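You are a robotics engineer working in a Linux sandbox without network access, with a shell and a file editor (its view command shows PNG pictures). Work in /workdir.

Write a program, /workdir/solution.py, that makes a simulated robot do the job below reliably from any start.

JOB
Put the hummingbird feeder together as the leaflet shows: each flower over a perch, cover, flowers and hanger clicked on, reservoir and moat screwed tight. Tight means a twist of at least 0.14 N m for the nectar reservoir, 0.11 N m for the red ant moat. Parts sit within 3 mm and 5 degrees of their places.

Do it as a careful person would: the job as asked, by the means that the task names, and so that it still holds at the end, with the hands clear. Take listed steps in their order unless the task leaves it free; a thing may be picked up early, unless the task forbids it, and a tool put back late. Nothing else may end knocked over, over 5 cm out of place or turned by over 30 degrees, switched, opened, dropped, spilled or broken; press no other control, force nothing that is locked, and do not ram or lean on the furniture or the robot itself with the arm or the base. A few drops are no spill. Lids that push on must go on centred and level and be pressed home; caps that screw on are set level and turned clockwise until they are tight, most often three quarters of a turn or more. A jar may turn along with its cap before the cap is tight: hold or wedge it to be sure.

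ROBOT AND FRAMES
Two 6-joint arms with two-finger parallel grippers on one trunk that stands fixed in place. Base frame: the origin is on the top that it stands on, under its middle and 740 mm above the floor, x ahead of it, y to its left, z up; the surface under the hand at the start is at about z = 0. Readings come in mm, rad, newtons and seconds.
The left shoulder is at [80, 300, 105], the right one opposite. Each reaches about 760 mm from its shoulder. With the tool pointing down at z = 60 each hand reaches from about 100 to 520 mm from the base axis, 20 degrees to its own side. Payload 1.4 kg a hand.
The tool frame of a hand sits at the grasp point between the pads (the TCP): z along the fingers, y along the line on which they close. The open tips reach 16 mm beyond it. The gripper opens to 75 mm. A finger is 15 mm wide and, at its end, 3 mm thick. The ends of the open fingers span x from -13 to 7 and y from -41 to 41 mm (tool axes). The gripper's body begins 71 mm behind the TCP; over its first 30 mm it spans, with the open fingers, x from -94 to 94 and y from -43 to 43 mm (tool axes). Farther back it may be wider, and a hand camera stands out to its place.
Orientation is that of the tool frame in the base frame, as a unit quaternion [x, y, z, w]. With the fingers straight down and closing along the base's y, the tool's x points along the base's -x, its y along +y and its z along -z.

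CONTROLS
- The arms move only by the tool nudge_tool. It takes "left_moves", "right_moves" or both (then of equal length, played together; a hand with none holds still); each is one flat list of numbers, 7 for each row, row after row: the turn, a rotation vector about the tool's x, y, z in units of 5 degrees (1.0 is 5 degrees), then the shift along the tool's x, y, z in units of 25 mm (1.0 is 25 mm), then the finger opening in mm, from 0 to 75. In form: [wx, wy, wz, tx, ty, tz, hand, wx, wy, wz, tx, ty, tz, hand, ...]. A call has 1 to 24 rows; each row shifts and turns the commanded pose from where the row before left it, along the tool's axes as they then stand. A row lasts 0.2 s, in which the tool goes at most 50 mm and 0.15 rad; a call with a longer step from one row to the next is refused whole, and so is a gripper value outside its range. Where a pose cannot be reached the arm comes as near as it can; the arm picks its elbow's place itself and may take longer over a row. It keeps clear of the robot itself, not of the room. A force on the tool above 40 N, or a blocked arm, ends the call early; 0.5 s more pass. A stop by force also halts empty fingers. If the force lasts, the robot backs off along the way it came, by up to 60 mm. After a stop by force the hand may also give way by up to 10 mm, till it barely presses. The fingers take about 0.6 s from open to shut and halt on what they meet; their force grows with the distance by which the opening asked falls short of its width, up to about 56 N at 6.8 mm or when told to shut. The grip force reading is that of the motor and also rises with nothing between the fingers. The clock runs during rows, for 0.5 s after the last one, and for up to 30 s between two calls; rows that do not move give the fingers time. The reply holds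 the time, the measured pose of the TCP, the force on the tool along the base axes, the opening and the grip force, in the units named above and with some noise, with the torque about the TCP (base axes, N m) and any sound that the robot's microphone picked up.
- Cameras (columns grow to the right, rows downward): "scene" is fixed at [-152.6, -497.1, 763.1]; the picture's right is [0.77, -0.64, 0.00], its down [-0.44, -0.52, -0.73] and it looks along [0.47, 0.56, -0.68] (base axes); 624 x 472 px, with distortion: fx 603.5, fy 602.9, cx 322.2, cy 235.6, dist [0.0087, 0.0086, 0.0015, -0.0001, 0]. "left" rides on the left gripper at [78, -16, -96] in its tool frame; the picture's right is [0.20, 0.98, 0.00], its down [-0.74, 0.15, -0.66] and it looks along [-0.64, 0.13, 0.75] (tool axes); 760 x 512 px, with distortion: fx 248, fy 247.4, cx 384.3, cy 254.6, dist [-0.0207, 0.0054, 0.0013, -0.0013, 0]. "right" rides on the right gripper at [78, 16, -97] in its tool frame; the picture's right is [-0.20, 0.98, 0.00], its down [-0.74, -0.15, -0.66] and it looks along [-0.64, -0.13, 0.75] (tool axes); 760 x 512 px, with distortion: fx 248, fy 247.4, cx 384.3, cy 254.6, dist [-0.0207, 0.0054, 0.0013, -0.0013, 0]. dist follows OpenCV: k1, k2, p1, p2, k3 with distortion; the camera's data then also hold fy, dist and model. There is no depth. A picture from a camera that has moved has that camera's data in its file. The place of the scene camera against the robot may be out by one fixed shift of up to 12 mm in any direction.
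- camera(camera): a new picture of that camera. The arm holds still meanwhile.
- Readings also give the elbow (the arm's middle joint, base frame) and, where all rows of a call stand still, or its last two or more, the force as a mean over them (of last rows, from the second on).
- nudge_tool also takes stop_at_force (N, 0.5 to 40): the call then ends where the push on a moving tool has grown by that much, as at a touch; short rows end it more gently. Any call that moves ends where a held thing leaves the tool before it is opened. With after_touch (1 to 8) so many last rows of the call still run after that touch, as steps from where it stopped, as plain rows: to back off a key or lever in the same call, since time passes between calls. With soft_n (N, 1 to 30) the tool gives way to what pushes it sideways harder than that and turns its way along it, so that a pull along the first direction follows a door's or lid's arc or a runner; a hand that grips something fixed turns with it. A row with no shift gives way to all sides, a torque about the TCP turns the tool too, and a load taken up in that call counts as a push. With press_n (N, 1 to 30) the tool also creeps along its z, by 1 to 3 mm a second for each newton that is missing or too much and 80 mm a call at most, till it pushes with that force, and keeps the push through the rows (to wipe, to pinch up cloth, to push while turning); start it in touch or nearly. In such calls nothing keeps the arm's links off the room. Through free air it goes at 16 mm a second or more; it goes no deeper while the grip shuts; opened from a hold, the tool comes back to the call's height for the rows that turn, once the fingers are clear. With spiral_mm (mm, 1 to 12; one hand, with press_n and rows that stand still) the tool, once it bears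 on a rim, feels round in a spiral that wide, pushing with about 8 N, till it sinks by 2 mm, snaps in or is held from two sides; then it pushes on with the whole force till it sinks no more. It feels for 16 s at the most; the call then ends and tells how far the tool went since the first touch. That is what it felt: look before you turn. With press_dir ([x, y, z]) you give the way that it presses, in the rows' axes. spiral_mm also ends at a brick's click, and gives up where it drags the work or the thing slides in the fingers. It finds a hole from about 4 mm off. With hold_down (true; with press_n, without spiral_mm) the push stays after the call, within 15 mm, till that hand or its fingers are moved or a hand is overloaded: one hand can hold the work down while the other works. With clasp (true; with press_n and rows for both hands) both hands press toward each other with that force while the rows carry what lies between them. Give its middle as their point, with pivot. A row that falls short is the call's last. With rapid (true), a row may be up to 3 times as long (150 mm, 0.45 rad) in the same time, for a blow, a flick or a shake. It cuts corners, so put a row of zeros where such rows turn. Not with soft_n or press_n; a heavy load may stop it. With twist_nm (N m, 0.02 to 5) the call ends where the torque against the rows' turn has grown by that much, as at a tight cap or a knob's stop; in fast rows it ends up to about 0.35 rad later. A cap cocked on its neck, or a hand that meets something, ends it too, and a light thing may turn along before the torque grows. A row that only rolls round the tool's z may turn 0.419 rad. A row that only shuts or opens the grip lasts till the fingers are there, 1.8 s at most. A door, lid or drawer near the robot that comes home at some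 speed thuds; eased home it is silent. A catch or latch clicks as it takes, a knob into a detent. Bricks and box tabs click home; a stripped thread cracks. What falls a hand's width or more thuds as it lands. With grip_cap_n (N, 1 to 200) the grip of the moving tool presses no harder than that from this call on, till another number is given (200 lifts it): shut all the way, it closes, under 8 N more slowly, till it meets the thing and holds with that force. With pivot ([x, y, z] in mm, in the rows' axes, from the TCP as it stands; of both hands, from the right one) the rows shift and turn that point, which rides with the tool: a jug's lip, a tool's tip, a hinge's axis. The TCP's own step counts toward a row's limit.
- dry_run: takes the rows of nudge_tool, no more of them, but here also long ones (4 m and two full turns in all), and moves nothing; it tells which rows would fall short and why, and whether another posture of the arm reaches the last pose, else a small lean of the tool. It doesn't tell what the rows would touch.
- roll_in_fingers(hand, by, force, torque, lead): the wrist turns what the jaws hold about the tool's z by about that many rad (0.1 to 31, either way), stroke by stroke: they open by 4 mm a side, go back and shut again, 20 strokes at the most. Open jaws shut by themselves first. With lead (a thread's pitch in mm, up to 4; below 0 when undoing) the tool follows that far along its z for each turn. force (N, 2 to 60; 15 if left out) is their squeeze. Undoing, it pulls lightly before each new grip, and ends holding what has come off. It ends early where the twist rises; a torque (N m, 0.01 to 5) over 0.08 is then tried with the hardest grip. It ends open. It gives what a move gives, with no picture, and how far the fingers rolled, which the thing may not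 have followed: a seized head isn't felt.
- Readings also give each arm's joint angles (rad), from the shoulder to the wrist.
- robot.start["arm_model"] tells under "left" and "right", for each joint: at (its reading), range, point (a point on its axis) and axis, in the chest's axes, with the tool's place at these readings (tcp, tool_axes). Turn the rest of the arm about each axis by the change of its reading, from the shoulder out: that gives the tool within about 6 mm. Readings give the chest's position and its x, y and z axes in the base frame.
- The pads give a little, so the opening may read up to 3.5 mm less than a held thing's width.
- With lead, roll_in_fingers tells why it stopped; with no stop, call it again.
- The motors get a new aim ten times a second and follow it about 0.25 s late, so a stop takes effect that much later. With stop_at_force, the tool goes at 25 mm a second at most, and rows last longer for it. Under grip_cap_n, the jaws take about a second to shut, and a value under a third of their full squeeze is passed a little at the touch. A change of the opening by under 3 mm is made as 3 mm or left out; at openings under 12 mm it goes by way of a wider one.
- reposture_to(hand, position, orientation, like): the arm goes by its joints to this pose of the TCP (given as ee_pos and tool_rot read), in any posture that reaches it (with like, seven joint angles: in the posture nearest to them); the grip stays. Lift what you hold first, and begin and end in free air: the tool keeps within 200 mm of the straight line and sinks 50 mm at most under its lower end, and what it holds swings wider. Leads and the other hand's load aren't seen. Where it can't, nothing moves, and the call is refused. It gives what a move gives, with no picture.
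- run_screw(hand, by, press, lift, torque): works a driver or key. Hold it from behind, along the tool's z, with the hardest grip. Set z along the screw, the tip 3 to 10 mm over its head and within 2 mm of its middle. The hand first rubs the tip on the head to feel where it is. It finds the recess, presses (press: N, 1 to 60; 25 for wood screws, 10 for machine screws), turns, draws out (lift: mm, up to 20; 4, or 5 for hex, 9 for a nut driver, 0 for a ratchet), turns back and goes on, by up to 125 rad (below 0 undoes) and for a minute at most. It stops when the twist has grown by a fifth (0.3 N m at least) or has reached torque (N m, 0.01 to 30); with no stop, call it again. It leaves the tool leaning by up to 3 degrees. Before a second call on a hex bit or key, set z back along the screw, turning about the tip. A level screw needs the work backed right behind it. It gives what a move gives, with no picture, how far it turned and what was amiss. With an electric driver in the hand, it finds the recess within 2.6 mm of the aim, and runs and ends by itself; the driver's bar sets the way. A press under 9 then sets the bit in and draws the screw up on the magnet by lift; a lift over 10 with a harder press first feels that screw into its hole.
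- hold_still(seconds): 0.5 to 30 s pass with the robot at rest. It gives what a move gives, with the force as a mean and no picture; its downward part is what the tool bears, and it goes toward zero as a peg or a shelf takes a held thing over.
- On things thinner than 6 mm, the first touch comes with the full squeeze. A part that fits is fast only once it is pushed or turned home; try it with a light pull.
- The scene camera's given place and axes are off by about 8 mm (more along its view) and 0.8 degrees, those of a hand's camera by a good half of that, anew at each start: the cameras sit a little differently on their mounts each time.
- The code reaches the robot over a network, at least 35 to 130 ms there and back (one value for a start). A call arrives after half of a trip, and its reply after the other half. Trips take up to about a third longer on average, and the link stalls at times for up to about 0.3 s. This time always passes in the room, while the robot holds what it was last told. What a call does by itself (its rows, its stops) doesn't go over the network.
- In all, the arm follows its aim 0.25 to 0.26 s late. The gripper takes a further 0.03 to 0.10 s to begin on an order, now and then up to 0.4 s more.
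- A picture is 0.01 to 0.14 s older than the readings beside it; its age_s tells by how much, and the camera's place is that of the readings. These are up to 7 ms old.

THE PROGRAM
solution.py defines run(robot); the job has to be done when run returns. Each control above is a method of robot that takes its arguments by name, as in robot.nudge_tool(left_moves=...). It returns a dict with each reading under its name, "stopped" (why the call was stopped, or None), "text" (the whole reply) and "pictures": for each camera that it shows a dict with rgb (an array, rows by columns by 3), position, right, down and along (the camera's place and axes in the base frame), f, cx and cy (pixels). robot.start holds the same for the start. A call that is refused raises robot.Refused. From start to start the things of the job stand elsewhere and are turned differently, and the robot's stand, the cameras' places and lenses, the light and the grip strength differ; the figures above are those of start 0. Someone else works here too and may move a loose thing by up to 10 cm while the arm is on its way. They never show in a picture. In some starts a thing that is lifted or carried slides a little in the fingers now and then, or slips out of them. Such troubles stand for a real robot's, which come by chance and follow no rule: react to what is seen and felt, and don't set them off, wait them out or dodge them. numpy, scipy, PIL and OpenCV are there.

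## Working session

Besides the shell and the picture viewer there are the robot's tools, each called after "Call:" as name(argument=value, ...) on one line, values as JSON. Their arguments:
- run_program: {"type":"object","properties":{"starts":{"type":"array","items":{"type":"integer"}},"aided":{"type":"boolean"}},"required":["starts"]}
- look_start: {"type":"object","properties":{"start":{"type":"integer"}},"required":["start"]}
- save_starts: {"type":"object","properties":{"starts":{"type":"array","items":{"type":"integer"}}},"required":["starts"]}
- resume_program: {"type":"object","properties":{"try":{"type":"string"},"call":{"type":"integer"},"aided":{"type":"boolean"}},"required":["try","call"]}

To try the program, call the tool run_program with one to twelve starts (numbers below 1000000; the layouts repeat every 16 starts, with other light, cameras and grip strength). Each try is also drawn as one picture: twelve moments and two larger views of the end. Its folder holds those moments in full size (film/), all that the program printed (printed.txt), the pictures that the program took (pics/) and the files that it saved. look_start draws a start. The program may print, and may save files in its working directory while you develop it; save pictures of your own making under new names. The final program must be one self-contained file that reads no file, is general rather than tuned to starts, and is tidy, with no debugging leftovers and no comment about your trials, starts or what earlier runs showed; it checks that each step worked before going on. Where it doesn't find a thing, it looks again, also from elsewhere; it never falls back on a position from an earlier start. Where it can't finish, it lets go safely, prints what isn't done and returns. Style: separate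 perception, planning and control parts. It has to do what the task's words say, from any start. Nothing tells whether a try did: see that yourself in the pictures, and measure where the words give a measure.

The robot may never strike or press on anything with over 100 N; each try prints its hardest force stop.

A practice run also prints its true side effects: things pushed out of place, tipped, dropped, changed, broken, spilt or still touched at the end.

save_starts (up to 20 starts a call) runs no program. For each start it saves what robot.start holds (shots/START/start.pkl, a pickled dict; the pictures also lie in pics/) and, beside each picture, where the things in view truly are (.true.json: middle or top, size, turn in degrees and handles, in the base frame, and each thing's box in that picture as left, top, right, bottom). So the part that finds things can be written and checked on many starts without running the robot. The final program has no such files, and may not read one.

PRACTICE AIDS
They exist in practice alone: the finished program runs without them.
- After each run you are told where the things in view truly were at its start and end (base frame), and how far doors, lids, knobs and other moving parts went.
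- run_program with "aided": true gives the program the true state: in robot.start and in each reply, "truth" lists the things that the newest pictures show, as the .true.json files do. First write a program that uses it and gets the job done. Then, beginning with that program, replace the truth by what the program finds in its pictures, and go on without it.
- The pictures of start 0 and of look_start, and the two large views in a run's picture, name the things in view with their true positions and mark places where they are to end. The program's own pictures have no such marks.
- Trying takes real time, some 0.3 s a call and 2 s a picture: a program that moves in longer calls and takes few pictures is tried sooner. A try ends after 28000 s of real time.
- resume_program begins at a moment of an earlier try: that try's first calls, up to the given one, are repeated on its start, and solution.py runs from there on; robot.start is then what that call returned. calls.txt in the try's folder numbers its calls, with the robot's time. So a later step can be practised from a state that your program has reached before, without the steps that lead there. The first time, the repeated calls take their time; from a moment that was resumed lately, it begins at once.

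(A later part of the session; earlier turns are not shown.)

```bash
cd /workdir; cat src/70_control.py
```

```text
# ======================================================================================
# Control
# ======================================================================================

ROW_TIME, MOST_ROWS = 0.2, 24
ROW_UNITS = np.array([5 * DEG] * 3 + [25] * 3)
FRICTION = np.array([0.07, 0.1, 0.13, 0.37, 0.38, 0.35]) * DEG   # how far each joint stops short of its aim
DEADBAND = np.array([0.015, 0.015, 0.02, 0.08, 0.08, 0.08]) * DEG
STIFFNESS = np.array([350, 350, 350, 11, 11, 11])                # of the motors, in N m a radian


class Setback(Exception):
    """Something didn't go as planned. The job goes on from what the cameras then show."""


def timed(path, speeds):
    """Runs of joint angles, one for each row of a call, that go along a path no faster than the speeds."""
    tools = forward(path)
    shifts, turns = np.diff(tools[:, :3, 3], axis=0), np.diff(tools[:, :3, :3], axis=0).reshape(-1, 9)
    lengths = np.maximum(norm(shifts), 265 * norm(turns)) + 1e-6
    stations, legs = np.r_[0, np.cumsum(lengths)], np.diff(path, axis=0) * JOINT_REACH + 1e-9
    limits = np.r_[15, speeds[1:-1] * np.cos(angle_between(legs[:-1], legs[1:])).clip(0.3), 15]
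    speeds = np.sqrt(limits ** 2 + 2 * 300 * abs(stations[:, None] - stations)).min(1)
    times = np.r_[0, np.cumsum(2 * lengths / (speeds[:-1] + speeds[1:]))]
    count = int(times[-1] / ROW_TIME) + 1
    if count > MOST_ROWS - 3:
        half = np.clip(np.searchsorted(times, times[-1] / 2), 1, len(path) - 2)
        return timed(path[:half + 1], limits[:half + 1]) + timed(path[half:], limits[half:])
    rows = np.array([np.interp(np.linspace(0, times[-1], count + 1), times, angles) for angles in path.T]).T
    rows[1:-1, 3:] += 0.75 * np.gradient(rows, axis=0)[1:-1, 3:]  # the wrist lags behind the other joints
    return [rows[1:]]


class Rig:
    """The robot, with the world's models kept in step with its replies."""

    def __init__(self, robot):
        self.robot, self.world, self.reply, self.heard = robot, World(robot.start), robot.start, ""
        self.arms = {side: Arm(self, side) for side in SIDES}

    def nudge(self, side, rows, **options):
        try:
            self.reply = self.robot.nudge_tool(**{side + "_moves": np.ravel(rows).tolist()}, **options)
        except self.robot.Refused as reason:
            raise Setback(f"a move was refused: {reason}") from None
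        self.heard += self.reply.get("heard") or ""
        for name, model in self.world.arms.items():
            model.move_to(read_joints(name, self.reply))
            model.width = self.reply[name + "_grip_width"]
        return self.reply["stopped"]

    def look(self, camera):
        self.world.observe(Picture(camera, self.robot.camera(camera=camera)["pictures"][camera]))


class Arm:
    """Drives one arm. Its poses and joint angles are true ones; the arm's model turns them into motor angles."""

    def __init__(self, rig, side):
        self.rig, self.world, self.side, self.model = rig, rig.world, side, rig.world.arms[side]
        self.aim = self.model.motors  # the motor angles that it was last told
        self.opening = 75
        self.force = 0                # with which it bears down

    @property
    def tool(self):
        return self.model.world

    @property
    def held(self):
        return next((body for body in self.world.bodies if body.parent is self.model), None)

    def solve(self, tools):
        q = backward(inverse(self.model.base.world) @ tools)
        if not ((q > JOINT_LOW - 4 * DEG) & (q < JOINT_HIGH + 4 * DEG)).all():
            raise Setback(f"the {self.side} arm can't reach that far")
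        return q

    # Rows

    def play(self, aims, **options):
        """Leads the commanded pose through these motor angles, and lets the arm come to rest."""
        aims = np.clip(aims, JOINT_LOW + 0.002, JOINT_HIGH - 0.002)
        tools, twists = forward(np.r_[[self.aim], aims]), []
        for start, end in zip(tools, tools[1:]):
            twist = to_twist(inverse(start) @ end)
            count = int(max(norm(twist[:3]) / 0.147, norm(twist[3:]) / 48)) + 1
            poses = [between(start, end, share) for share in np.linspace(0, 1, count + 1)]
            twists += [to_twist(inverse(a) @ b) for a, b in zip(poses, poses[1:])]
        rows = np.c_[np.r_[twists, np.zeros((2, 6))] / ROW_UNITS, np.full(len(twists) + 2, self.opening)]
        for first in range(0, len(rows), MOST_ROWS):
            stopped = self.rig.nudge(self.side, rows[first:first + MOST_ROWS], **options)
            if stopped:
                self.aim, self.force = self.model.motors, 0
                self.check_hold()
                raise Setback(stopped)
        self.aim = aims[-1]
        self.check_hold()

    def check_hold(self):
        body = self.held
        if body and self.model.width < GRIPS[body.kind].width - 6:
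            self.world.forget(body)
            raise Setback(f"the {body.kind.name} slipped out of the fingers")

    def despite_friction(self, path):
        """The aims that bring the joints through these angles."""
        aims, aim, reached = [], self.aim, self.model.motors
        for angles in path:
            motors = self.model.motors_for(angles)
            moving = abs(motors - reached) > DEADBAND
            aim = np.where(moving, motors + FRICTION * np.sign(motors - reached), aim)
            reached = np.where(moving, motors, reached)
            aims.append(aim)
        return np.array(aims)

    def rebase(self):
        """In free air, the aim can only be as far from the readings as friction lets it be."""
        self.aim = self.model.motors + np.clip(self.aim - self.model.motors, -FRICTION, FRICTION)

    # Moves in free air

    def follow(self, path, speeds):
        for run in timed(path, np.broadcast_to(speeds, len(path))):
            self.play(self.despite_friction(run))
            short = norm((self.model.angles - run[-1]) * JOINT_REACH)
            self.rebase()
            if short > 20:
                raise Setback(f"the {self.side} arm fell {short:.0f} mm short")

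    def travel(self, goal):
        """Goes to joint angles by a path that keeps clear of everything. Tells whether there is one."""
        opening = self.model.width if self.held else self.opening
        found = find_path(Room(self.world, self.side), goal, opening, self.world.random)
        if found:
            self.follow(found[0], np.clip(6 * found[1], 25, 220))
        return bool(found)

    def travel_to(self, tool):
        if not self.travel(self.solve(tool)):
            raise Setback(f"the {self.side} arm has no clear path")

    def glide(self, tool, speed=45):
        """Goes to a pose in a straight line."""
        start = self.tool
        twist = to_twist(inverse(start) @ tool)
        shares = np.linspace(0, 1, int(max(100 * norm(twist[:3]), norm(twist[3:])) / 3) + 3)
        self.follow(self.solve(np.array([between(start, tool, share) for share in shares])), speed)

    def swing(self, tool, angle, centre):
        """Comes to a pose through an angle round the vertical through a point."""
        self.follow(self.solve(turned(tool, np.linspace(-angle, 0, int(abs(angle) / (3 * DEG)) + 3), centre)), 200)

    def settle(self, tool, tolerance, point=(0, 0, 0)):
        """Brings a point of the tool frame to its place. The last bit is left to the three stiff joints."""
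        for _ in range(5):
            angles, goal = self.model.angles, self.solve(tool)
            near = abs(goal - angles)[3:] < 0.35 * DEG
            if near.all() and norm(apply(tool, point) - apply(self.tool, point)) < tolerance:
                return
            goal[3:][near] = angles[3:][near]
            frames = self.model.base.world @ link_frames(goal)
            reached, twists = apply(frames[6], point), joint_twists(frames)[:, :3]
            lever = twists[3:] + np.cross(twists[:3].T, reached).T
            goal[:3] += lever.T @ np.linalg.solve(lever @ lever.T + 100 * np.eye(3), apply(tool, point) - reached)
            self.play(self.despite_friction([goal]))
            self.rebase()

    def withdraw(self, distance=45):
        self.glide(way_out(Room(self.world, self.side), self.tool, self.opening, distance))

    # The fingers

    def close(self, grip):
        """Shuts the fingers. Tells whether they have the part between them."""
        self.opening = 0
        self.play([self.aim], grip_cap_n=grip.force)
        return -5 < self.model.width - grip.width < 4

    def open(self, opening):
        self.opening, self.force = opening, 0
        self.play([self.aim])
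        self.rebase()

    # Moves in touch

    def ease(self, tool):
        """Lets the arm come to a near pose, or as near as what it touches allows."""
        goal, self.force = self.despite_friction([self.solve(tool)])[0], 0
        self.play(np.linspace(self.aim, goal, 4)[1:])

    def lower(self, tool):
        """Goes down to a pose and a little beyond, until it bears. Returns how high above the pose that is."""
        height = self.tool[Z, 3] - tool[Z, 3]
        for asked in np.linspace(height, -2.5, max(int((height + 2.5) / 3.5), 0) + 2)[1:]:
            self.ease(raised(tool, asked))
            height = self.tool[Z, 3] - tool[Z, 3]
            if height > asked + 2.2:
                break
        return height

    def torques(self, angles, point):
        """The joint torques for each newton with which a point of the tool frame is pushed down."""
        frames = self.model.base.world @ link_frames(angles)
        return joint_torques(frames, apply(frames[6], point), -UP)

    def loaded_tool(self, point):
        """Where the tool is, given that the joints bend under the push."""
        angles = self.model.angles
        return self.model.base.world @ forward(angles - self.model.compliance * self.torques(angles, point) * self.force)

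    def bear(self, force, attitude, point, turn=0.0, lead=0.0):
        """Pushes straight down at a point of the tool frame, with the tool turned like a given pose.

        With a turn, the tool also goes round the vertical through the point and follows a thread down.
        """
        contact = apply(self.loaded_tool(point), point)
        start = shift(contact - apply(attitude, point)) @ attitude
        angles = np.linspace(0, turn, int(abs(turn) / (4.5 * DEG)) + 2)[1:]
        aims = [self.model.motors_for(q) + (self.model.compliance + 1 / STIFFNESS) * self.torques(q, point) * force
                for q in self.solve(raised(turned(start, angles, contact), angles * lead / (2 * np.pi)))]
        self.play(aims if turn else np.linspace(self.aim, aims[0], 5)[[1, 2, 3, 4, 4]])
        self.force = force

    @property
    def twist(self):
        """The torque about the vertical on the tool."""
        return abs(self.rig.reply[self.side + "_wrist_torque"][Z])
```

```bash
cd /workdir; cat src/80_task.py
```

```text
# ======================================================================================
# The task: looking, handling parts, and the steps of the leaflet
# ======================================================================================

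# Postures for a first look round: the arm's turn inward, the hand's reach and height, its pitch and its turn inward.
SURVEY = ((12, 230, 200, 20, -45), (0, 270, 250, 38, 0), (48, 250, 220, 28, 12), (58, 190, 160, 5, 35),
          (25, 190, 150, 12, -80), (0, 205, 185, 15, 0))
JUST_GRASPED = np.array([0.02, 0.03, 0.04, 1.2, 0.3, 0.8])
JUST_LET_GO = np.array([0.04, 0.04, 0.06, 1.5, 1.5, 2])
SEATED = np.array([0.005, 0.005, 0.02, 0.25, 0.25, 0.3])
SNUG_TWIST, TIGHT_TWIST = 0.22, 0.3  # as read at the wrist, friction included


class Scout:
    """Moves the hands' cameras to where they are needed."""

    def __init__(self, rig):
        self.rig, self.world, self.arms = rig, rig.world, rig.arms

    def park(self, side):
        arm = self.arms[side]
        if norm((arm.model.angles - PARKED) * JOINT_REACH) > 30:
            arm.travel(PARKED)

    def survey(self):
        for side, arm in self.arms.items():
            for pan, reach, height, pitch, yaw in SURVEY:
                inward = -SIDES[side] * DEG
                if arm.travel(backward(spin(pan * inward) @ shift([reach, 0, height])
                                       @ tool_down(yaw * inward, pitch * DEG))):
                    self.rig.look(side)
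        self.rig.look("scene")
        for _ in range(6):
            if self.world.missing():
                self.search(self.world.missing())

    def look_at(self, points, weights, distances, subjects=(), shunned=(), sides=SIDES):
        """Takes a picture of some points with a free hand. Returns its side, or None if no hand can."""
        options = [(value, side, q) for side in sides if not self.arms[side].held
                   for value, q in viewpoints(self.world, side, points, weights, distances, subjects, shunned)]
        for _, side, q in sorted(options, key=lambda option: -option[0]):
            if self.arms[side].travel(q):
                self.rig.look(side)
                return side
        return None

    def look_at_part(self, body, shunned=(), sides=SIDES):
        points = apply(body.world, body.kind.shape.samples(body.kind.shape.radius // 2))
        nearest = 110 + 1.2 * min(body.kind.shape.radius, 100)
        return self.look_at(points, np.ones(len(points)), (nearest, 2.2 * nearest), [body], shunned, sides)

    def make_out(self, body):
        """Looks at a thing from up to three places until it shows plainly. Tells whether it did."""
        tried = []
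        for _ in range(3):
            side = self.look_at_part(body, tried)
            if body not in self.world.bodies or side is None:
                return False
            if body.seen and body.confirmed and body.turn_known:
                return True
            tried.append(self.world.cameras[side].world[:3, 3])
        return False

    def search(self, kinds):
        """Looks for things of these kinds where one was glimpsed, or else where no camera has looked yet."""
        lead = next((body for body in self.world.bodies if body.kind in kinds and not body.confirmed), None)
        if lead is None:
            self.look_at(self.world.floor.places, self.world.floor.interest, (230, 480))
        elif not self.make_out(lead) and lead in self.world.bodies and lead.kind is not LEAFLET:
            self.world.dismiss(lead)

    def find(self, kind):
        """The parts of a kind that lie about. Searches until there is one."""
        for _ in range(6):
            found = [body for body in self.world.of_kind(kind) if body.confirmed and not body.parent]
            if found:
                return found
            self.search([kind])
        raise Setback(f"no {kind.name} in sight")


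class Handler:
    """Takes parts, carries them and puts them down."""

    def __init__(self, rig, scout):
        self.rig, self.world, self.arms, self.scout = rig, rig.world, rig.arms, scout
        self.failed_grasps = []

    def free_hands(self, but, keep_clear):
        """Puts down what a hand holds, unless it is of one kind, and opens fingers that were left shut."""
        for arm in self.arms.values():
            if arm.held and arm.held.kind is not but:
                self.stow(arm.held, keep_clear)
            elif not arm.held and arm.opening == 0:
                self.let_go(arm, min(arm.model.width + 20, 75))

    def let_go(self, arm, opening):
        arm.open(opening)
        arm.withdraw()
        self.rig.look(arm.side)

    def approach(self, body, move, hover, grip):
        """Brings the open fingers round a part, with a look on the way. Returns the tool pose."""
        arm, planned = self.arms[move.side], body.world
        self.scout.park(other_side(move.side))
        arm.opening = grip.opening
        arm.travel_to(hover)
        self.rig.look(move.side)
        if body not in self.world.bodies:
            raise Setback(f"the {body.kind.name} isn't where it was")
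        if not (body.seen and body.turn_known) and (body.root is body or body.absent):
            self.failed_grasps.append((move.side, move.tool))
            if not self.scout.make_out(body) and body in self.world.bodies and not body.parent:
                self.world.dismiss(body)
            raise Setback(f"the {body.kind.name} didn't show plainly")
        motion = nearest_equivalent(body.world, planned, body.kind.period) @ inverse(planned)
        tool = motion @ move.tool
        if not alike(tool, move.tool, 20, 12 * DEG) or not is_clear(self.world, move.side, body, tool, grip.opening):
            raise Setback(f"the {body.kind.name} lies otherwise than was thought")
        if not alike(motion @ hover, arm.tool, 3, 3 * DEG):
            arm.glide(motion @ hover)
        arm.glide(tool)
        arm.settle(tool, 1, grip.depth * UP)
        return tool

    def take(self, body, move):
        arm, grip = self.arms[move.side], GRIPS[body.kind]
        tool = self.approach(body, move, raised(move.tool, move.lift), grip)
        if not arm.close(grip):
            self.failed_grasps.append((move.side, tool))
            raise Setback(f"the fingers missed the {body.kind.name}")
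        pose = inverse(arm.tool) @ body.world
        pose[Y, 3] -= apply(pose, grip.height * UP)[Y]
        body.unsettled = False
        body.anchor(arm.model, arm.tool @ pose, JUST_GRASPED)
        arm.glide(raised(tool, move.lift))
        self.rig.look(move.side)

    def bring(self, body, goals, fixed=()):
        """Gets a part into a hand that can set it on one of its goals. Returns that move."""
        for _ in range(12):
            if body not in self.world.bodies:
                raise Setback(f"the {body.kind.name} isn't where it was")
            router, held = Router(self.world, body, goals, fixed), isinstance(body.parent, ArmModel)
            move = router.place() if held else router.pick(self.failed_grasps)
            if move is None:
                raise Setback(f"no way to move the {body.kind.name}")
            if held and move.goal is not None:
                return move
            if held:
                self.set_down(body, move)
            elif move.blockers:
                self.stow(move.blockers[0], [*goals.keep_clear, (body.middle, body.kind.shape.radius + 70)],
                          (*fixed, body))
            else:
                self.take(body, move)
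        raise Setback(f"the {body.kind.name} doesn't get nearer to its place")

    def set_down(self, body, move):
        arm, pose = self.arms[move.side], move.tool @ body.pose
        self.scout.park(other_side(move.side))
        arm.travel_to(raised(move.tool, move.lift))
        self.rig.look(move.side)
        pose = nearest_equivalent(pose, move.tool @ body.pose, body.kind.period)
        tool = pose @ inverse(body.pose)
        if crowding(self.world, body, pose, 3) or not is_clear(self.world, move.side, body, tool, arm.model.width):
            raise Setback(f"the place for the {body.kind.name} isn't free")
        arm.glide(raised(tool, 4))
        arm.ease(raised(tool, arm.lower(tool)))
        body.anchor(None, pose, ON_TABLE + GLIDE)
        self.let_go(arm, GRIPS[body.kind].opening)

    def stow(self, body, keep_clear, fixed=()):
        """Puts a part out of the way. keep_clear lists circles (centre, radius)."""
        poses = free_poses(self.world, body, keep_clear, 6)
        if len(fixed) > 3 or not len(poses):
            raise Setback(f"no room to put the {body.kind.name} aside")
        self.set_down(body, self.bring(body, Goals(poses, lift=35, keep_clear=keep_clear), fixed))


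@dataclass(frozen=True, eq=False)
class Step:
    """A step of the leaflet: how the parts of a kind go onto their host."""
    kind: Kind
    host: Kind
    seat: tuple           # where its foot ends in the host's frame; four of a kind sit a quarter turn apart
    entry: float          # the height over the seat at which it meets its host
    rest: float           # the height at which it rests until it is pressed or screwed down
    steepness: float      # the most that the tool may lean as it is put on, in degrees
    period: float = 0     # the turn that is as good as none; 0 if any turn will do
    push: float = 0       # the hardest press
    clicks: bool = False
    lead: float = 0       # the pitch of its thread

    @property
    def seats(self):
        return spin(np.arange(self.kind.count) * QUARTER) @ shift(self.seat)

    @property
    def engaged(self):
        """The height under which it can't be standing on the rim."""
        return (self.entry + self.rest) / 2

    def seat_of(self, body):
        """The seat that a part on its host is nearest to, in the host's frame."""
        return self.seats[norm(self.seats[:, :3, 3] - body.pose[:3, 3]).argmin()]


STEPS = (
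    Step(BAFFLE, BASIN, (0, 0, 4.3), entry=15.5, rest=0, steepness=40, push=5),
    Step(COVER, BASIN, (0, 0, 19), entry=7, rest=1.5, steepness=30, period=QUARTER, push=35, clicks=True),
    Step(PERCH, BASIN, (PEG_RADIUS, 0, 4.3), entry=16.5, rest=0, steepness=40, period=2 * np.pi, push=14),
    Step(FLOWER, COVER, (SPIGOT_RADIUS, 0, 11.2), entry=11, rest=2, steepness=30, push=32, clicks=True),
    Step(RESERVOIR, COVER, (0, 0, 13), entry=16, rest=5.5, steepness=100, lead=2.75),
    Step(MOAT, RESERVOIR, (0, 0, 137), entry=11.5, rest=4, steepness=45, lead=1.33),
    Step(HANGER, MOAT, (0, 0, 28), entry=11.5, rest=1.5, steepness=100, push=29, clicks=True))


class Defeat(Exception):
    """A step keeps going wrong."""


class Job:
    """Works through the leaflet."""

    def __init__(self, robot):
        self.rig = Rig(robot)
        self.world, self.arms = self.rig.world, self.rig.arms
        self.scout = Scout(self.rig)
        self.handler = Handler(self.rig, self.scout)
        self.site, self.surveyed, self.reviewed = None, False, False

    def run(self):
        try:
            self.persist(self.look_round)
            self.persist(self.place_basin)
            for step in STEPS:
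                self.persist(self.advance, step)
            self.persist(self.review)
            print("The feeder is put together.")
        except Defeat as reason:
            left = [step.kind.name for step in STEPS if not self.is_done(step)]
            print(f"Giving up: {reason}. Not done: {', '.join(left) or 'the last check'}.")
        self.stand_down()

    def persist(self, action, *arguments, patience=16):
        """Repeats an action until it reports that it is done."""
        reason = "no progress"
        for _ in range(3 * patience):
            try:
                if action(*arguments):
                    return
            except Setback as setback:
                print(f"Trying again: {setback}.")
                reason, patience = setback, patience - 1
                if not patience:
                    break
        raise Defeat(reason)

    @property
    def keep_clear(self):
        centre = self.world.feeder.world if self.world.feeder else self.site
        return [] if centre is None else [(centre[:3, 3], FEEDER_RADIUS + 15)]

    def stand_down(self):
        """Leaves both hands empty, open and away from the work."""
        for _ in range(4):
            try:
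                self.handler.free_hands(None, self.keep_clear)
                for side in SIDES:
                    self.scout.park(side)
                return
            except Setback as setback:
                print(f"Trying again: {setback}.")
        print("The hands couldn't be cleared.")

    def look_round(self):
        if not self.surveyed:
            self.scout.survey()
            self.surveyed = True
        return True

    def place_basin(self):
        """Stands the basin where both arms can work on it."""
        if not self.world.feeder:
            self.handler.free_hands(BASIN, self.keep_clear)
            basin = self.in_hand() or self.scout.find(BASIN)[0]
            if self.site is None:
                self.site = choose_site(self.world, basin)
            self.handler.set_down(basin, self.handler.bring(basin, Goals(self.site[None], keep_clear=self.keep_clear)))
            if basin.seen and norm((basin.world - self.site)[:3, 3]) < 20:
                self.world.feeder = basin
        return bool(self.world.feeder)

    # The steps

    def in_hand(self):
        return next((arm.held for arm in self.arms.values() if arm.held), None)

    def on_feeder(self, kind):
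        return [body for body in self.world.of_kind(kind) if isinstance(body.parent, Body)]

    def host_of(self, step):
        return self.world.feeder if step.host is BASIN else self.on_feeder(step.host)[0]

    def is_done(self, step):
        return sum(body.fast and not body.unsettled for body in self.on_feeder(step.kind)) == step.kind.count

    def advance(self, step):
        """Does the next thing that a step needs. Tells whether the step is done."""
        if self.is_done(step):
            return True
        self.handler.free_hands(step.kind, self.keep_clear)
        body = self.in_hand() or next((body for body in self.on_feeder(step.kind) if body.unsettled or not body.fast),
                                      None)
        if body is None or body is self.in_hand() or body.unsettled and not self.examine(step, body):
            seats, goals = self.goals_for(step)
            body = body or self.choose(step, goals)
            move = self.handler.bring(body, goals)
            self.put_on(step, body, move, seats[move.goal])
        elif step.lead and not body.fast:
            self.screw(step, body)
        elif not body.fast:
            self.press_again(step, body)
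        return False

    def goals_for(self, step):
        """The step's free seats in the host's frame, and the same as goals for the planner."""
        taken = [body.pose[:3, 3] for body in self.on_feeder(step.kind) if not body.unsettled]
        seats = np.array([seat for seat in step.seats if all(norm(seat[:3, 3] - place) > 20 for place in taken)])
        costs = 0.0
        if step.kind is HANGER:
            seats = seats @ spin(BEARINGS)
            costs = press_costs(self.world, HANGER, self.host_of(step).world @ seats)
        return seats, Goals(raised(self.host_of(step).world @ seats, step.rest), costs, step.entry - step.rest + 16,
                            step.steepness * DEG, self.keep_clear)

    def choose(self, step, goals):
        """The loose part of the step's kind that is easiest to bring."""
        def cost(body):
            move = Router(self.world, body, goals).pick(self.handler.failed_grasps)
            return move.cost if move else np.inf
        found = self.scout.find(step.kind)
        return min(found, key=cost) if len(found) > 1 else found[0]

    def put_on(self, step, body, move, seat):
        """Lines the part in the hand up with its seat, lowers it, presses it if it can, and lets it go."""
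        arm, host, other = self.arms[move.side], self.host_of(step), other_side(move.side)
        cameras = [move.side]

        def tool_at(height):
            pose = nearest_equivalent(host.world @ seat, move.tool @ body.pose, step.period)
            return raised(pose, height) @ inverse(body.pose)
        self.scout.park(other)
        arm.travel_to(raised(move.tool, move.lift))
        self.rig.look(move.side)
        for attempt in range(4):
            if other not in cameras and (attempt or step.kind.count == 1 and step.kind is not BAFFLE
                                         or self.world.uncertainty(body, host) > 0.9):
                cameras += filter(None, [self.scout.look_at_part(body, sides=[other])])
            for _ in range(4):
                tool, foot = tool_at(step.entry + 3.5), body.pose[:3, 3]
                if not alike(tool_at(step.rest), move.tool, 20, 12 * DEG) or not is_clear(
                        self.world, move.side, body, tool_at(step.rest), arm.model.width):
                    raise Setback(f"the {body.kind.name} or the feeder has shifted")
                lined_up = alike(tool, arm.tool, 1.5, 1.5 * DEG)
                if not lined_up:
                    arm.glide(tool, 30)
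                arm.settle(tool, 0.35, foot)
                if lined_up:
                    break
                for camera in cameras:
                    self.rig.look(camera)
            tool = tool_at(step.rest)
            height = step.rest + arm.lower(tool)
            if height < step.engaged:
                break
            arm.glide(tool_at(step.entry + 8), 30)
            self.rig.look(move.side)
        else:
            self.handler.stow(body, self.keep_clear)
            raise Setback(f"the {body.kind.name} wouldn't go onto its seat")
        if step.push and tool[Z, Z] < -np.cos(46 * DEG):
            self.press(step, arm, body, tool, GRIPS[body.kind])
            height = 0 if body.fast else min(height, step.rest)
        arm.ease(tool_at(height))
        pose = tool_at(max(height, 0)) @ body.pose
        body.unsettled = True
        body.anchor(host, pose, JUST_LET_GO)
        self.handler.let_go(arm, GRIPS[body.kind].opening)

    def press(self, step, arm, body, tool, grip):
        """Presses harder and harder, until the part clicks or the step's limit is reached."""
        self.rig.heard = ""
        for force in np.arange(5, step.push + 1, 3):
            arm.bear(force, tool, grip.depth * UP)
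            if step.clicks and "snap" in self.rig.heard:
                body.fast = True
                break

    def examine(self, step, body):
        """Measures a part that was let go on the feeder. Tells whether it is on a seat."""
        if not body.seen and not self.scout.make_out(body) and body.absent:
            self.world.forget(body)
            raise Setback(f"the {body.kind.name} is no longer on the feeder")
        seat = nearest_equivalent(step.seat_of(body), body.pose, step.period)
        misfit = inverse(seat) @ body.pose
        sideways, height, turn = norm(misfit[:2, 3]), misfit[Z, 3], heading(misfit)
        if step.lead:
            body.fast &= height < 2
        elif not step.clicks:
            body.fast = height < 1.8 and abs(turn) < 3 * DEG
        if not body.fast and (sideways > 2.5 or height > step.engaged):
            return False
        body.unsettled = False
        body.anchor(body.parent, body.parent.world @ raised(seat, 0 if body.fast else max(height, 0)) @ spin(turn),
                    SEATED if body.fast else 3 * SEATED)
        return True

    def grasp_on_top(self, body, move):
        """Brings the open fingers round a part on the feeder. Returns the tool pose."""
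        if move is None:
            raise Setback(f"no way to get at the {body.kind.name} from above")
        grip = TOP_GRIPS[body.kind]
        hover = way_out(Room(self.world, move.side, other_parked=True), move.tool, grip.opening, 40)
        return self.handler.approach(body, move, hover, grip)

    def press_again(self, step, body):
        """Takes a part that sits on its seat from above, sets it straight and presses it home."""
        move, grip = plan_press(self.world, body), TOP_GRIPS[body.kind]
        tool = self.grasp_on_top(body, move)
        arm = self.arms[move.side]
        if not arm.close(grip):
            raise Setback(f"the fingers missed the {body.kind.name}")
        turn = heading(inverse(body.pose) @ nearest_equivalent(step.seat_of(body), body.pose, step.period))
        tool = turned(tool, turn, body.world[:3, 3])
        arm.ease(tool)
        self.press(step, arm, body, tool, grip)
        arm.ease(raised(tool, -step.rest * body.fast))
        body.unsettled = True
        body.anchor(body.parent, body.world @ spin(turn), JUST_LET_GO)
        self.handler.let_go(arm, grip.opening)

    def screw(self, step, body):
        """Turns a part clockwise, stroke by stroke, until it is tight.

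        The hand presses the feeder onto the table, whose friction then holds it against the twist.
        """
        (centre, radius), = self.keep_clear
        for thing in filter(is_loose, list(self.world.bodies)):
            if norm(apply(thing.world, thing.kind.shape.vertices)[:, :2] - centre[:2]).min() < radius - 8:
                self.handler.stow(thing, self.keep_clear)
        (move, arc), grip = plan_stroke(self.world, body), TOP_GRIPS[body.kind]
        tool = self.grasp_on_top(body, move)
        arm, grasp, point = self.arms[move.side], inverse(body.world) @ tool, grip.depth * UP
        parts, snug = int(np.ceil(arc / (35 * DEG))), False
        for _ in range(int((step.rest / step.lead + 2) * 2 * np.pi / arc) + 1):
            if not arm.close(grip):
                raise Setback(f"the fingers missed the {body.kind.name}")
            axis, swept, along = body.world[:3, 3], 0, 0
            arm.bear(4, tool, point)
            while swept < arc - 1e-6 and not body.fast:
                arm.bear(7 if snug else 4, turned(tool, -swept, axis), point, -arc / parts, 0 if snug else step.lead)
                body.fast = snug and arm.twist > TIGHT_TWIST
                swept, along = swept + arc / parts, along + arc / parts * (snug + (arm.twist > SNUG_TWIST)) / 2
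                snug = arm.twist > SNUG_TWIST
            arm.bear(0, turned(tool, -swept, axis), point)
            self.note_stroke(step, body, swept - along, along)
            if body.fast:
                body.unsettled = True
                body.anchor(body.parent, body.world, JUST_LET_GO)
                self.handler.let_go(arm, grip.opening)
                self.scout.look_at_part(body)
                return
            arm.open(grip.opening)
            self.rig.look(move.side)
            tool = nearest_equivalent(body.world, tool @ inverse(grasp), 0) @ grasp
            arm.swing(tool, swept, body.world[:3, 3])
            arm.settle(tool, 1.5, point)
        raise Setback(f"the {body.kind.name} doesn't get tight")

    def note_stroke(self, step, body, screwed, along):
        """Expects the part to have gone down its thread, and the feeder to have turned along."""
        sunk = min(screwed * step.lead / (2 * np.pi), max(body.pose[Z, 3] - step.seat[Z], 0))
        body.anchor(body.parent, raised(body.world, -sunk), 2 * SEATED)
        feeder = self.world.feeder
        feeder.anchor(None, feeder.world @ spin(-along), ON_TABLE + [0, 0, 0.03 + min(along, 0.2), 3, 3, 0])

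    def review(self):
        """Measures once more how the perches stand, since only friction holds them."""
        step = next(step for step in STEPS if step.kind is PERCH)
        if not self.reviewed:
            self.reviewed = True
            for body in self.on_feeder(PERCH):
                body.unsettled, body.seen = True, False
                body.anchor(body.parent, body.world, SEATED + [0, 0, 0.06, 0, 0, 1])
        return self.advance(step)


def run(robot):
    Job(robot).run()
```

```bash
cd /workdir; cat dev/data.py; cat dev/replay.py; cat solution.py | head -30; cat dev/sheet.py; ls runs | tail -5; ls runs/041*
```

```text
import sys;sys.path[:0]=['/workdir/build','/workdir/dev']
from core import *
import pickle,json,glob,tape,time
from sheet import sheet
np.set_printoptions(suppress=True,precision=2,linewidth=170)
NAMES={'feeder basin':BASIN,'white baffle ring':BAFFLE,'green perch':PERCH,'feeder cover':COVER,'yellow flower port':FLOWER,'nectar reservoir':RESERVOIR,'red ant moat':MOAT,'hanger':HANGER,'drying block':BLOCK,'leaflet':LEAFLET}
def true_pose(t):
    k=NAMES[t['name']];a=t['yaw']*DEG+{BASIN:45,COVER:45,RESERVOIR:180,LEAFLET:90}.get(k,0)*DEG
    return k,shift(t['centre'][:2])@spin(a)@k.rests[0]
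def things(s): return json.load(open(f'/workdir/shots/{s%16}/pics/000_scene.true.json'))['things']
def start(s): return pickle.load(open(f'/workdir/shots/{s}/start.pkl','rb'))
def surveys(): return {int(f.split('start')[1].split('/')[0]):f for f in sorted(glob.glob('/workdir/runs/040*/tape.pkl'))}
def u8(rgb,g=1): return (255*(np.clip(rgb,0,255)/255)**g).astype(np.uint8)
import sys;sys.path.insert(0,'/workdir/dev')
from data import *
import core
def compare(w,T,verbose=True):
    pairs=[];extra=[]
    for b in w.bodies:
        c=[(norm(apply(P,k.shape.middle)-b.middle),i) for i,(k,P) in enumerate(T) if k is b.kind];e,i=min(c)
        (pairs if e<70 else extra).append((b,T[i][1],i))
    C=[p for p in pairs if p[0].confirmed and p[0].kind is not LEAFLET];G=np.eye(4)
    if len(C)>2:
        A=np.array([p[0].middle for p in C])[:,:2];B=np.array([apply(p[1],p[0].kind.shape.middle) for p in C])[:,:2];a,b=A-A.mean(0),B-B.mean(0)
        G=shift(B.mean(0))@spin(np.arctan2((a[:,0]*b[:,1]-a[:,1]*b[:,0]).sum(),(a*b).sum()))@shift(-A.mean(0))
    out=[]
    for b,P,i in sorted(pairs,key=lambda p:p[0].kind.name):
        e=norm(apply(G,b.middle)-apply(P,b.kind.shape.middle));per=b.kind.period_at(P);per=np.pi if b.kind in(RESERVOIR,HANGER) else per
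        v=lambda M:np.arctan2(M[1,2],M[0,2]) if abs(P[2,2])<.9 else heading(M)
        dy=wrap(v(G@b.world)-v(P),per or 1e-9)/DEG
        out.append(f"{b.kind.name[:3]}{'' if b.confirmed else '?'}{e:.0f}"+(f'/{dy:.0f}°' if abs(dy)>3 else ''))
    got={p[2] for p in pairs}
    return ' '.join(out)+' | false: '+' '.join(b.kind.name[:3]+('!!' if b.confirmed else '') for b,_,_ in extra)+' | unseen: '+' '.join(k.name[:3] for i,(k,P) in enumerate(T) if i not in got)
def draw(w,pic,scale=1):
    v=w.view(pic);im=u8(cv2.resize(pic.rgb,None,fx=scale,fy=scale,interpolation=cv2.INTER_CUBIC),.75)
    for i,(sh,pose) in enumerate(v.solids[:-4]):
        o=trace(pic,v.solids,i);b=v.bodies[i] if i<len(v.bodies) else None
        col=(255,255,0) if b is None else (0,255,255) if b.seen else (0,0,255) if b.confirmed else (255,0,255)
        for u in pic.pixels(apply(pose,o.points)): cv2.circle(im,tuple((((u+.5)*scale-.5)*16).astype(int).tolist()),9,col,-1,cv2.LINE_AA,4)
    return im
def closeup(v,solids,i,kinds,n=480,reach=2):
    pic=v.picture;sh,P=solids[i];u=pic.pixels(apply(P,sh.vertices)).clip(0,pic.size);c=(u.min(0)+u.max(0))/2;h=(u.max(0)-u.min(0)).max()*.6+3;k=n/2/h
    im=u8(cv2.warpAffine(pic.rgb,np.array([[k,0,n/2-k*c[0]],[0,k,n/2-k*c[1]]]),(n,n),flags=cv2.INTER_CUBIC))
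    o,con=visible_outline(v,solids,i,kinds)
    if len(o)<3: return im
    X_=apply(P,o.points);off,st=find_edges(pic,pic.pixels(X_),o.normals,con,reach);on=edge_equations(pic,P,o,con,reach)[2]
    for u,nn,f,s_,ok,out in zip(pic.pixels(X_),o.normals,off,st,on,con.any(1)):
        a=tuple((((u-c)*k+n/2)*16).astype(int).tolist());b=tuple((((u+nn*f-c)*k+n/2)*16).astype(int).tolist())
        col=((0,255,0) if out else (0,200,255)) if ok else (255,0,0) if s_>2 else (0,0,255)
        cv2.circle(im,a,16,col,-1,cv2.LINE_AA,4);cv2.line(im,a,b,col,1,cv2.LINE_AA,4)
    return im
def replay(s,verbose=False,show=()):
    Tp=tape.read(surveys()[s]);T=[true_pose(t) for t in things(s)];t0=time.time();w=World(Tp[0][2]);k=0;ims=[]
    if verbose: print('start',f'{time.time()-t0:.1f}s',compare(w,T))
    if -1 in show: ims+=[draw(w,Picture(c,Tp[0][2]['pictures'][c])) for c in('scene','left','right')]
    for n,kw,d,_ in Tp[1:]:
        if n=='camera':
            t1=time.time();pic=Picture(kw['camera'],d['pictures'][kw['camera']]);w.observe(pic)
            if verbose: print(k,kw['camera'][0],f'{time.time()-t1:.1f}s',compare(w,T))
            if k in show: ims.append(draw(w,pic))
            k+=1
        else:
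            for side,a in w.arms.items(): a.move_to(read_joints(side,d))
    print('S',s,f'{time.time()-t0:.0f}s',compare(w,T))
    if ims: sheet(ims,3,'/tmp/s.png')
    return w
if __name__=='__main__':
    if len(sys.argv)>1: replay(int(sys.argv[1]),True,eval(sys.argv[2]) if len(sys.argv)>2 else ())
    else:
        for s in surveys(): replay(s)
import sys;sys.path[:0]=['/workdir/build','/workdir/dev']
from core import *
from tape import Recorder
import time
POSES=[(12,230,200,20,-45),(0,270,250,38,0),(48,250,220,28,12),(58,190,160,5,35),(25,190,150,12,-80),(0,250,200,15,0)]
def survey_q(side,pan,r,z,pitch,yaw):
    s=-SIDES[side];return backward(spin(s*pan*DEG)@shift([r,0,z])@tool_down(s*yaw*DEG,pitch*DEG))
def run(robot):
    t0=time.time();print('begin',t0)
    r=Recorder(robot);rng=np.random.default_rng(1)
    for side in SIDES:
        aim=read_joints(side,robot.start)
        def go(q1,tag,tail=2,lead=.15):
            nonlocal aim
            n=3
            while True:
                t=np.linspace(0,1,n+1);s=t*t*(3-2*t);qs=aim+s[:,None]*(q1-aim)
                qs[1:-1,3:]+=lead/.2*np.gradient(qs,axis=0)[1:-1,3:];qs=np.clip(qs,JOINT_LOW+.01,JOINT_HIGH-.01)
                P=forward(qs);tw=np.array([to_twist(a) for a in inverse(P[:-1])@P[1:]])
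                if norm(tw[:,:3]).max()<.147 and norm(tw[:,3:]).max()<45: break
                n+=1
            rows=np.c_[np.vstack([tw,np.zeros((tail,6))])/([5*DEG]*3+[25]*3),np.full(n+tail,75)]
            r.note=(tag,side,aim.copy(),q1.copy())
            for i in range(0,len(rows),24):
                d=r.nudge_tool(**{side+'_moves':rows[i:i+24].ravel().tolist()})
                if d['stopped']: print('STOP',side,tag,d['stopped'])
            aim=q1
        for k,p in enumerate(POSES):
            go(survey_q(side,*p),'big');r.camera(camera=side)
            if k in(1,3): r.camera(camera='scene')
import sys;sys.path.insert(0,'/workdir/dev')
from lib1 import *
import cv2
def proj(pic,P):
    R=np.array([pic['right'],pic['down'],pic['along']]);c=(np.atleast_2d(P)-pic['position'])@R.T
    K=np.array([[pic['f'],0,pic['cx']],[0,pic['fy'],pic['cy']],[0,0,1]])
    return cv2.projectPoints(c.astype(float),np.zeros(3),np.zeros(3),K,np.array(pic['dist'],float))[0][:,0]
def sheet(ims,cols,fn):
    h=max(i.shape[0] for i in ims);w=max(i.shape[1] for i in ims);rows=-(-len(ims)//cols)
    W=np.zeros((rows*h,cols*w,3),np.uint8)
    for k,i in enumerate(ims): W[k//cols*h:k//cols*h+i.shape[0],k%cols*w:k%cols*w+i.shape[1]]=i
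    cv2.imwrite(fn,W[...,::-1])
def crop(rgb,c,half,size,gamma=1):
    s=size/(2*half);M=np.array([[-s,0,size/2+s*c[0]],[0,-s,size/2+s*c[1]]],float)
    o=cv2.warpAffine(rgb,M,(size,size),flags=cv2.INTER_CUBIC)
    return (255*(o/255.)**gamma).astype(np.uint8)
def lookat(pic,P,halfmm,size,gamma=0.7):
    P=np.array(P,float);a=P-pic['position'];D=np.linalg.norm(a);a/=D
    r=np.cross(-np.array(pic['down']),a);r=-r/np.linalg.norm(r);r=np.cross(a,pic['down']);r/=np.linalg.norm(r);dn=np.cross(a,r)
    g=(np.arange(size)-size/2+.5)/size*2*halfmm
    X=P+g[None,:,None]*r+g[:,None,None]*dn
    R=np.array([pic['right'],pic['down'],pic['along']]);c=(X-pic['position'])@R.T
    x=c[...,0]/c[...,2];y=c[...,1]/c[...,2];k1,k2,p1,p2,k3=pic['dist'];r2=x*x+y*y;k=1+k1*r2+k2*r2*r2
    u=pic['f']*(x*k+2*p1*x*y+p2*(r2+2*x*x))+pic['cx'];v=pic['fy']*(y*k+p1*(r2+2*y*y)+2*p2*x*y)+pic['cy']
    o=cv2.remap(pic['rgb'],u.astype(np.float32),v.astype(np.float32),cv2.INTER_CUBIC)
    return (255*(o/255.)**gamma).astype(np.uint8)
040_start2
040_start3
040_start6
040_start8
041_start11
pics
```

```bash
cd /workdir; cat dev/mock.py; cat /tmp/a.py; cat /tmp/b.py
```

```text
import sys;sys.path.insert(0,'/workdir/dev')
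from data import *
import core,collections,traceback,io,contextlib
def layout(s):
    T={}
    for c in('scene','left','right'):
        for t in json.load(open(f'/workdir/shots/{s}/pics/000_{c}.true.json'))['things']: T[(t['name'],tuple(t['centre']))]=t
    try:
        for t in json.load(open(f'/workdir/dev/extra{s}.json')): T[(t['name'],tuple(t['centre']))]=t
    except FileNotFoundError: pass
    return [true_pose(t) for t in T.values()]
class Robot:
    class Refused(Exception): pass
    def __init__(s,k):
        s.start=start(k);s.q={x:read_joints(x,s.start) for x in SIDES};s.w=dict.fromkeys(SIDES,75.);s.calls=0;s.pics=0;s.time=0;s.heard=None;s.twist=0;s.job=None;s.worst=(99,);s.log=[];s.screwed=collections.Counter()
    def nudge_tool(s,left_moves=None,right_moves=None,**kw):
        side='left' if left_moves else 'right';rows=np.reshape(left_moves or right_moves,(-1,7));assert len(rows)<=24 and np.isfinite(rows).all()
        P=forward(s.q[side]);Q=[]
        for r in rows:
            tw=r[:6]*ROW_UNITS;assert norm(tw[:3])<=.15 and norm(tw[3:])<=50 and 0<=r[6]<=75;P=P@from_twist(tw);Q.append(backward(P));assert np.isfinite(Q[-1]).all()
        s.q[side]=Q[-1];w=s.job.world;arm=w.arms[side];tool=arm.base.world@forward(Q[-1]+arm.errors(Q[-1]))
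        near=min(((norm(apply(b.world,g.height*UP)-apply(tool,g.depth*UP)),i,b,g) for i,b in enumerate(w.bodies) for G in(GRIPS,TOP_GRIPS) if (g:=G.get(b.kind))))
        if rows[-1,6]==0:
            if s.w[side]!=getattr(s,'held'+side,None): s.w[side]=near[3].width if near[0]<6 else 0;setattr(s,'held'+side,s.w[side])
        else: s.w[side]=rows[-1,6];setattr(s,'held'+side,None)
        if len(Q)>6:
            room=Room(w,side,without=[near[2]] if near[0]<30 and not s.job.arms[side].held else []);Q=np.array(Q);c=room.clearance(Q+arm.errors(Q[-1]),s.w[side]);m=c.least[2:-4].min()
            if m<s.worst[0] and m<min(c.least[0],c.least[-1])-1: s.worst=(round(m,1),s.calls,side)
        s.calls+=1;s.time+=len(rows)*.2+.6;d=dict(stopped=None,heard=s.heard);s.heard=None
        for x,q in s.q.items():
            g=-SIDES[x];d[x+'_joint angles']=[g*q[0],q[1],0,q[2],q[3],g*q[4]+np.pi/2,g*q[5]];d[x+'_ee_pos']=(nominal_base(x)@forward(q))[:3,3];d[x+'_grip_width']=s.w[x];d[x+'_wrist_torque']=[0,0,s.twist]
        return d
def simulate(k,verbose=False):
    T=layout(k);r=Robot(k);stats=collections.Counter();times=collections.Counter()
    def observe(w,pic):
        if not w.bodies:
            for kind,P in T:
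                b=Body(w.belief,kind);w.bodies.append(b);b.anchor(None,P,ON_TABLE);b.confirmed=b.turn_known=True
                w.floor.extend(apply(P,kind.shape.vertices),0 if kind is LEAFLET else 35)
        for b in w.bodies: b.seen=True
    World.observe=observe;World.uncertainty=lambda *a:.3
    def look(rig,cam): r.pics+=1;observe(rig.world,None)
    Rig.look=look
    def bear(a,force,attitude,point,turn=0.,lead=0.):
        BEAR(a,0,attitude,point,turn,lead)
        if force>=20: a.rig.heard+='snap'
        if turn:
            key='res' if a.tool[2,3]<170 else 'moat';r.screwed[key]-=turn;a.rig.reply[a.side+'_wrist_torque']=[0,0,.4 if r.screwed[key]>{'res':2,'moat':3}[key]*2*np.pi else .05]
    Arm.bear=bear;Arm.despite_friction=lambda a,path:np.array([a.model.motors_for(q) for q in path])
    def lower(a,tool): LOWER(a,tool);a.ease(tool);return 0
    Arm.lower=lower
    ev=[]
    def wrapm(cls,name,f):
        def g(self,*a,**kw):
            if f: ev.append(f(self,*a));verbose and print(r.calls,ev[-1],file=sys.stderr)
            t=time.time()
            try: return ORIG[cls,name](self,*a,**kw)
            finally: times[name]+=time.time()-t
        ORIG.setdefault((cls,name),getattr(cls,name));setattr(cls,name,g)
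    tilt=lambda m:f'{m.side[0].upper()}{np.arccos(-m.tool[2,2])/DEG:.0f}'
    wrapm(Handler,'take',lambda h,b,m:f'{b.kind.name[:3]}:{tilt(m)}');wrapm(Handler,'set_down',lambda h,b,m:f'v{tilt(m)}');wrapm(Handler,'stow',lambda h,b,*a:'STOW')
    wrapm(Job,'put_on',lambda j,st,b,m,seat:f'>{tilt(m)}');wrapm(Job,'grasp_on_top',lambda j,b,m:f'top{tilt(m) if m else None}')
    wrapm(Router,'pick',None);wrapm(Router,'place',None);wrapm(Arm,'travel',None)
    t0=time.time();job=r.job=Job(r);out=io.StringIO()
    with contextlib.redirect_stdout(out):
        try: job.run()
        except Exception: print(traceback.format_exc()[-900:])
    msgs=collections.Counter(out.getvalue().strip().split('\n'))
    print(f'L{k} {time.time()-t0:.0f}s calls {r.calls} pics {r.pics} sim {r.time:.0f}s worst {r.worst} site {None if job.site is None else job.site[:2,3]}',{a:round(b) for a,b in times.items() if a in('pick','place','travel')});print('  ',' '.join(ev)[:700])
    for m,n in msgs.items():
        if 'put together' not in m: print('   !',n,m)
    return job
BEAR,LOWER,ORIG=Arm.bear,Arm.lower,{}
if __name__=='__main__':
    for k in map(int,sys.argv[1].split(',')): simulate(k,len(sys.argv)>2)
import sys;sys.path.insert(0,'/workdir/dev')
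from mock import *
def world(k):
    T=layout(k)
    def observe(w,pic):
        if not w.bodies:
            for kind,P in T:
                b=Body(w.belief,kind);w.bodies.append(b);b.anchor(None,P,ON_TABLE);b.confirmed=b.turn_known=True
                w.floor.extend(apply(P,kind.shape.vertices),0 if kind is LEAFLET else 35)
    World.observe=observe
    return World(start(k))
if __name__=='__main__':
  for k in range(16):
    w=world(k)
    for b in w.bodies:
        if b.kind not in GRIPS: continue
        g=GRIPS[b.kind];n=[];m=[]
        for side in SIDES:
            B=Bench(w,side,b,g.opening);G,clear=g.grasps,g.penalties(side)<np.inf
            n.append((B.costs(b.world@G,40,clear)<np.inf).sum());m.append((B.costs(b.world@G,40,clear,False)<np.inf).sum())
        d=[(b.middle-nominal_base(s)[:3,3])[:2] for s in SIDES];d=min(d,key=norm)
        if sum(n)<6: print(k,b.kind.name,b.middle.round(),'r',round(norm(d)),'axis rel. outward',round(wrap(np.arctan2(b.world[1,2],b.world[0,2])-np.arctan2(d[1],d[0]))/DEG),n,m)
  for k,g in GRIPS.items(): print(k.name,np.isfinite(g.penalties('left')).sum(0))
  for k,g in TOP_GRIPS.items(): print('top',k.name,np.isfinite(g.penalties('left')).sum(0))
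import sys;sys.path.insert(0,'/tmp')
from a import *
def probe(kind,variants):
    g=GRIPS[kind];hand=hand_spheres('right',g.opening)
    for p,r,x,z in variants:
        G=shift(g.height*UP)@tool_down(0,p*DEG)@spin(r*DEG)@shift([-x,0,-z]);c=apply(G,hand[:,:3]);low=c[:,2]-hand[:,3]
        best=max((R for R in range(600,760) for yaw in np.arange(-20,21,5) if all(np.isfinite(q:=backward(raised(shift([R,0,0])@spin(yaw*DEG)@G,h))).all() and (q>JOINT_LOW+.04).all() and (q<JOINT_HIGH-.04).all() for h in(0,32))),default=0)
        print(kind.name,(p,r,x,z),'reach',best,'tips %.1f cam %.1f body %.1f'%(low[:66].min(),low[-1],low[66:-1].min()))
probe(FLOWER,[(49,0,0,8),(53,0,3,12),(56,0,3,13),(56,20,2,12),(58,25,1,12),(58,-25,1,12),(60,30,1,12),(60,-30,1,12)])
probe(MOAT,[(49,0,0,7),(50,0,6,13),(54,0,8,13),(52,0,10,14)])
w=world(3);b=w.of_kind(RESERVOIR)[0];g=GRIPS[RESERVOIR];B=Bench(w,'right',b,75);T=b.world@g.grasps;ok=B.costs(T,40,True,False)<np.inf
for i,j in np.argwhere(ok):
    c=B.room.clearance(B.room.reach(np.stack([T[i,j],raised(T[i,j],40)]))[0],75);print(i,j,[(t.kind.name,round(x)) for t,x in zip(B.room.things,c.things.min(0)) if x<15])
```

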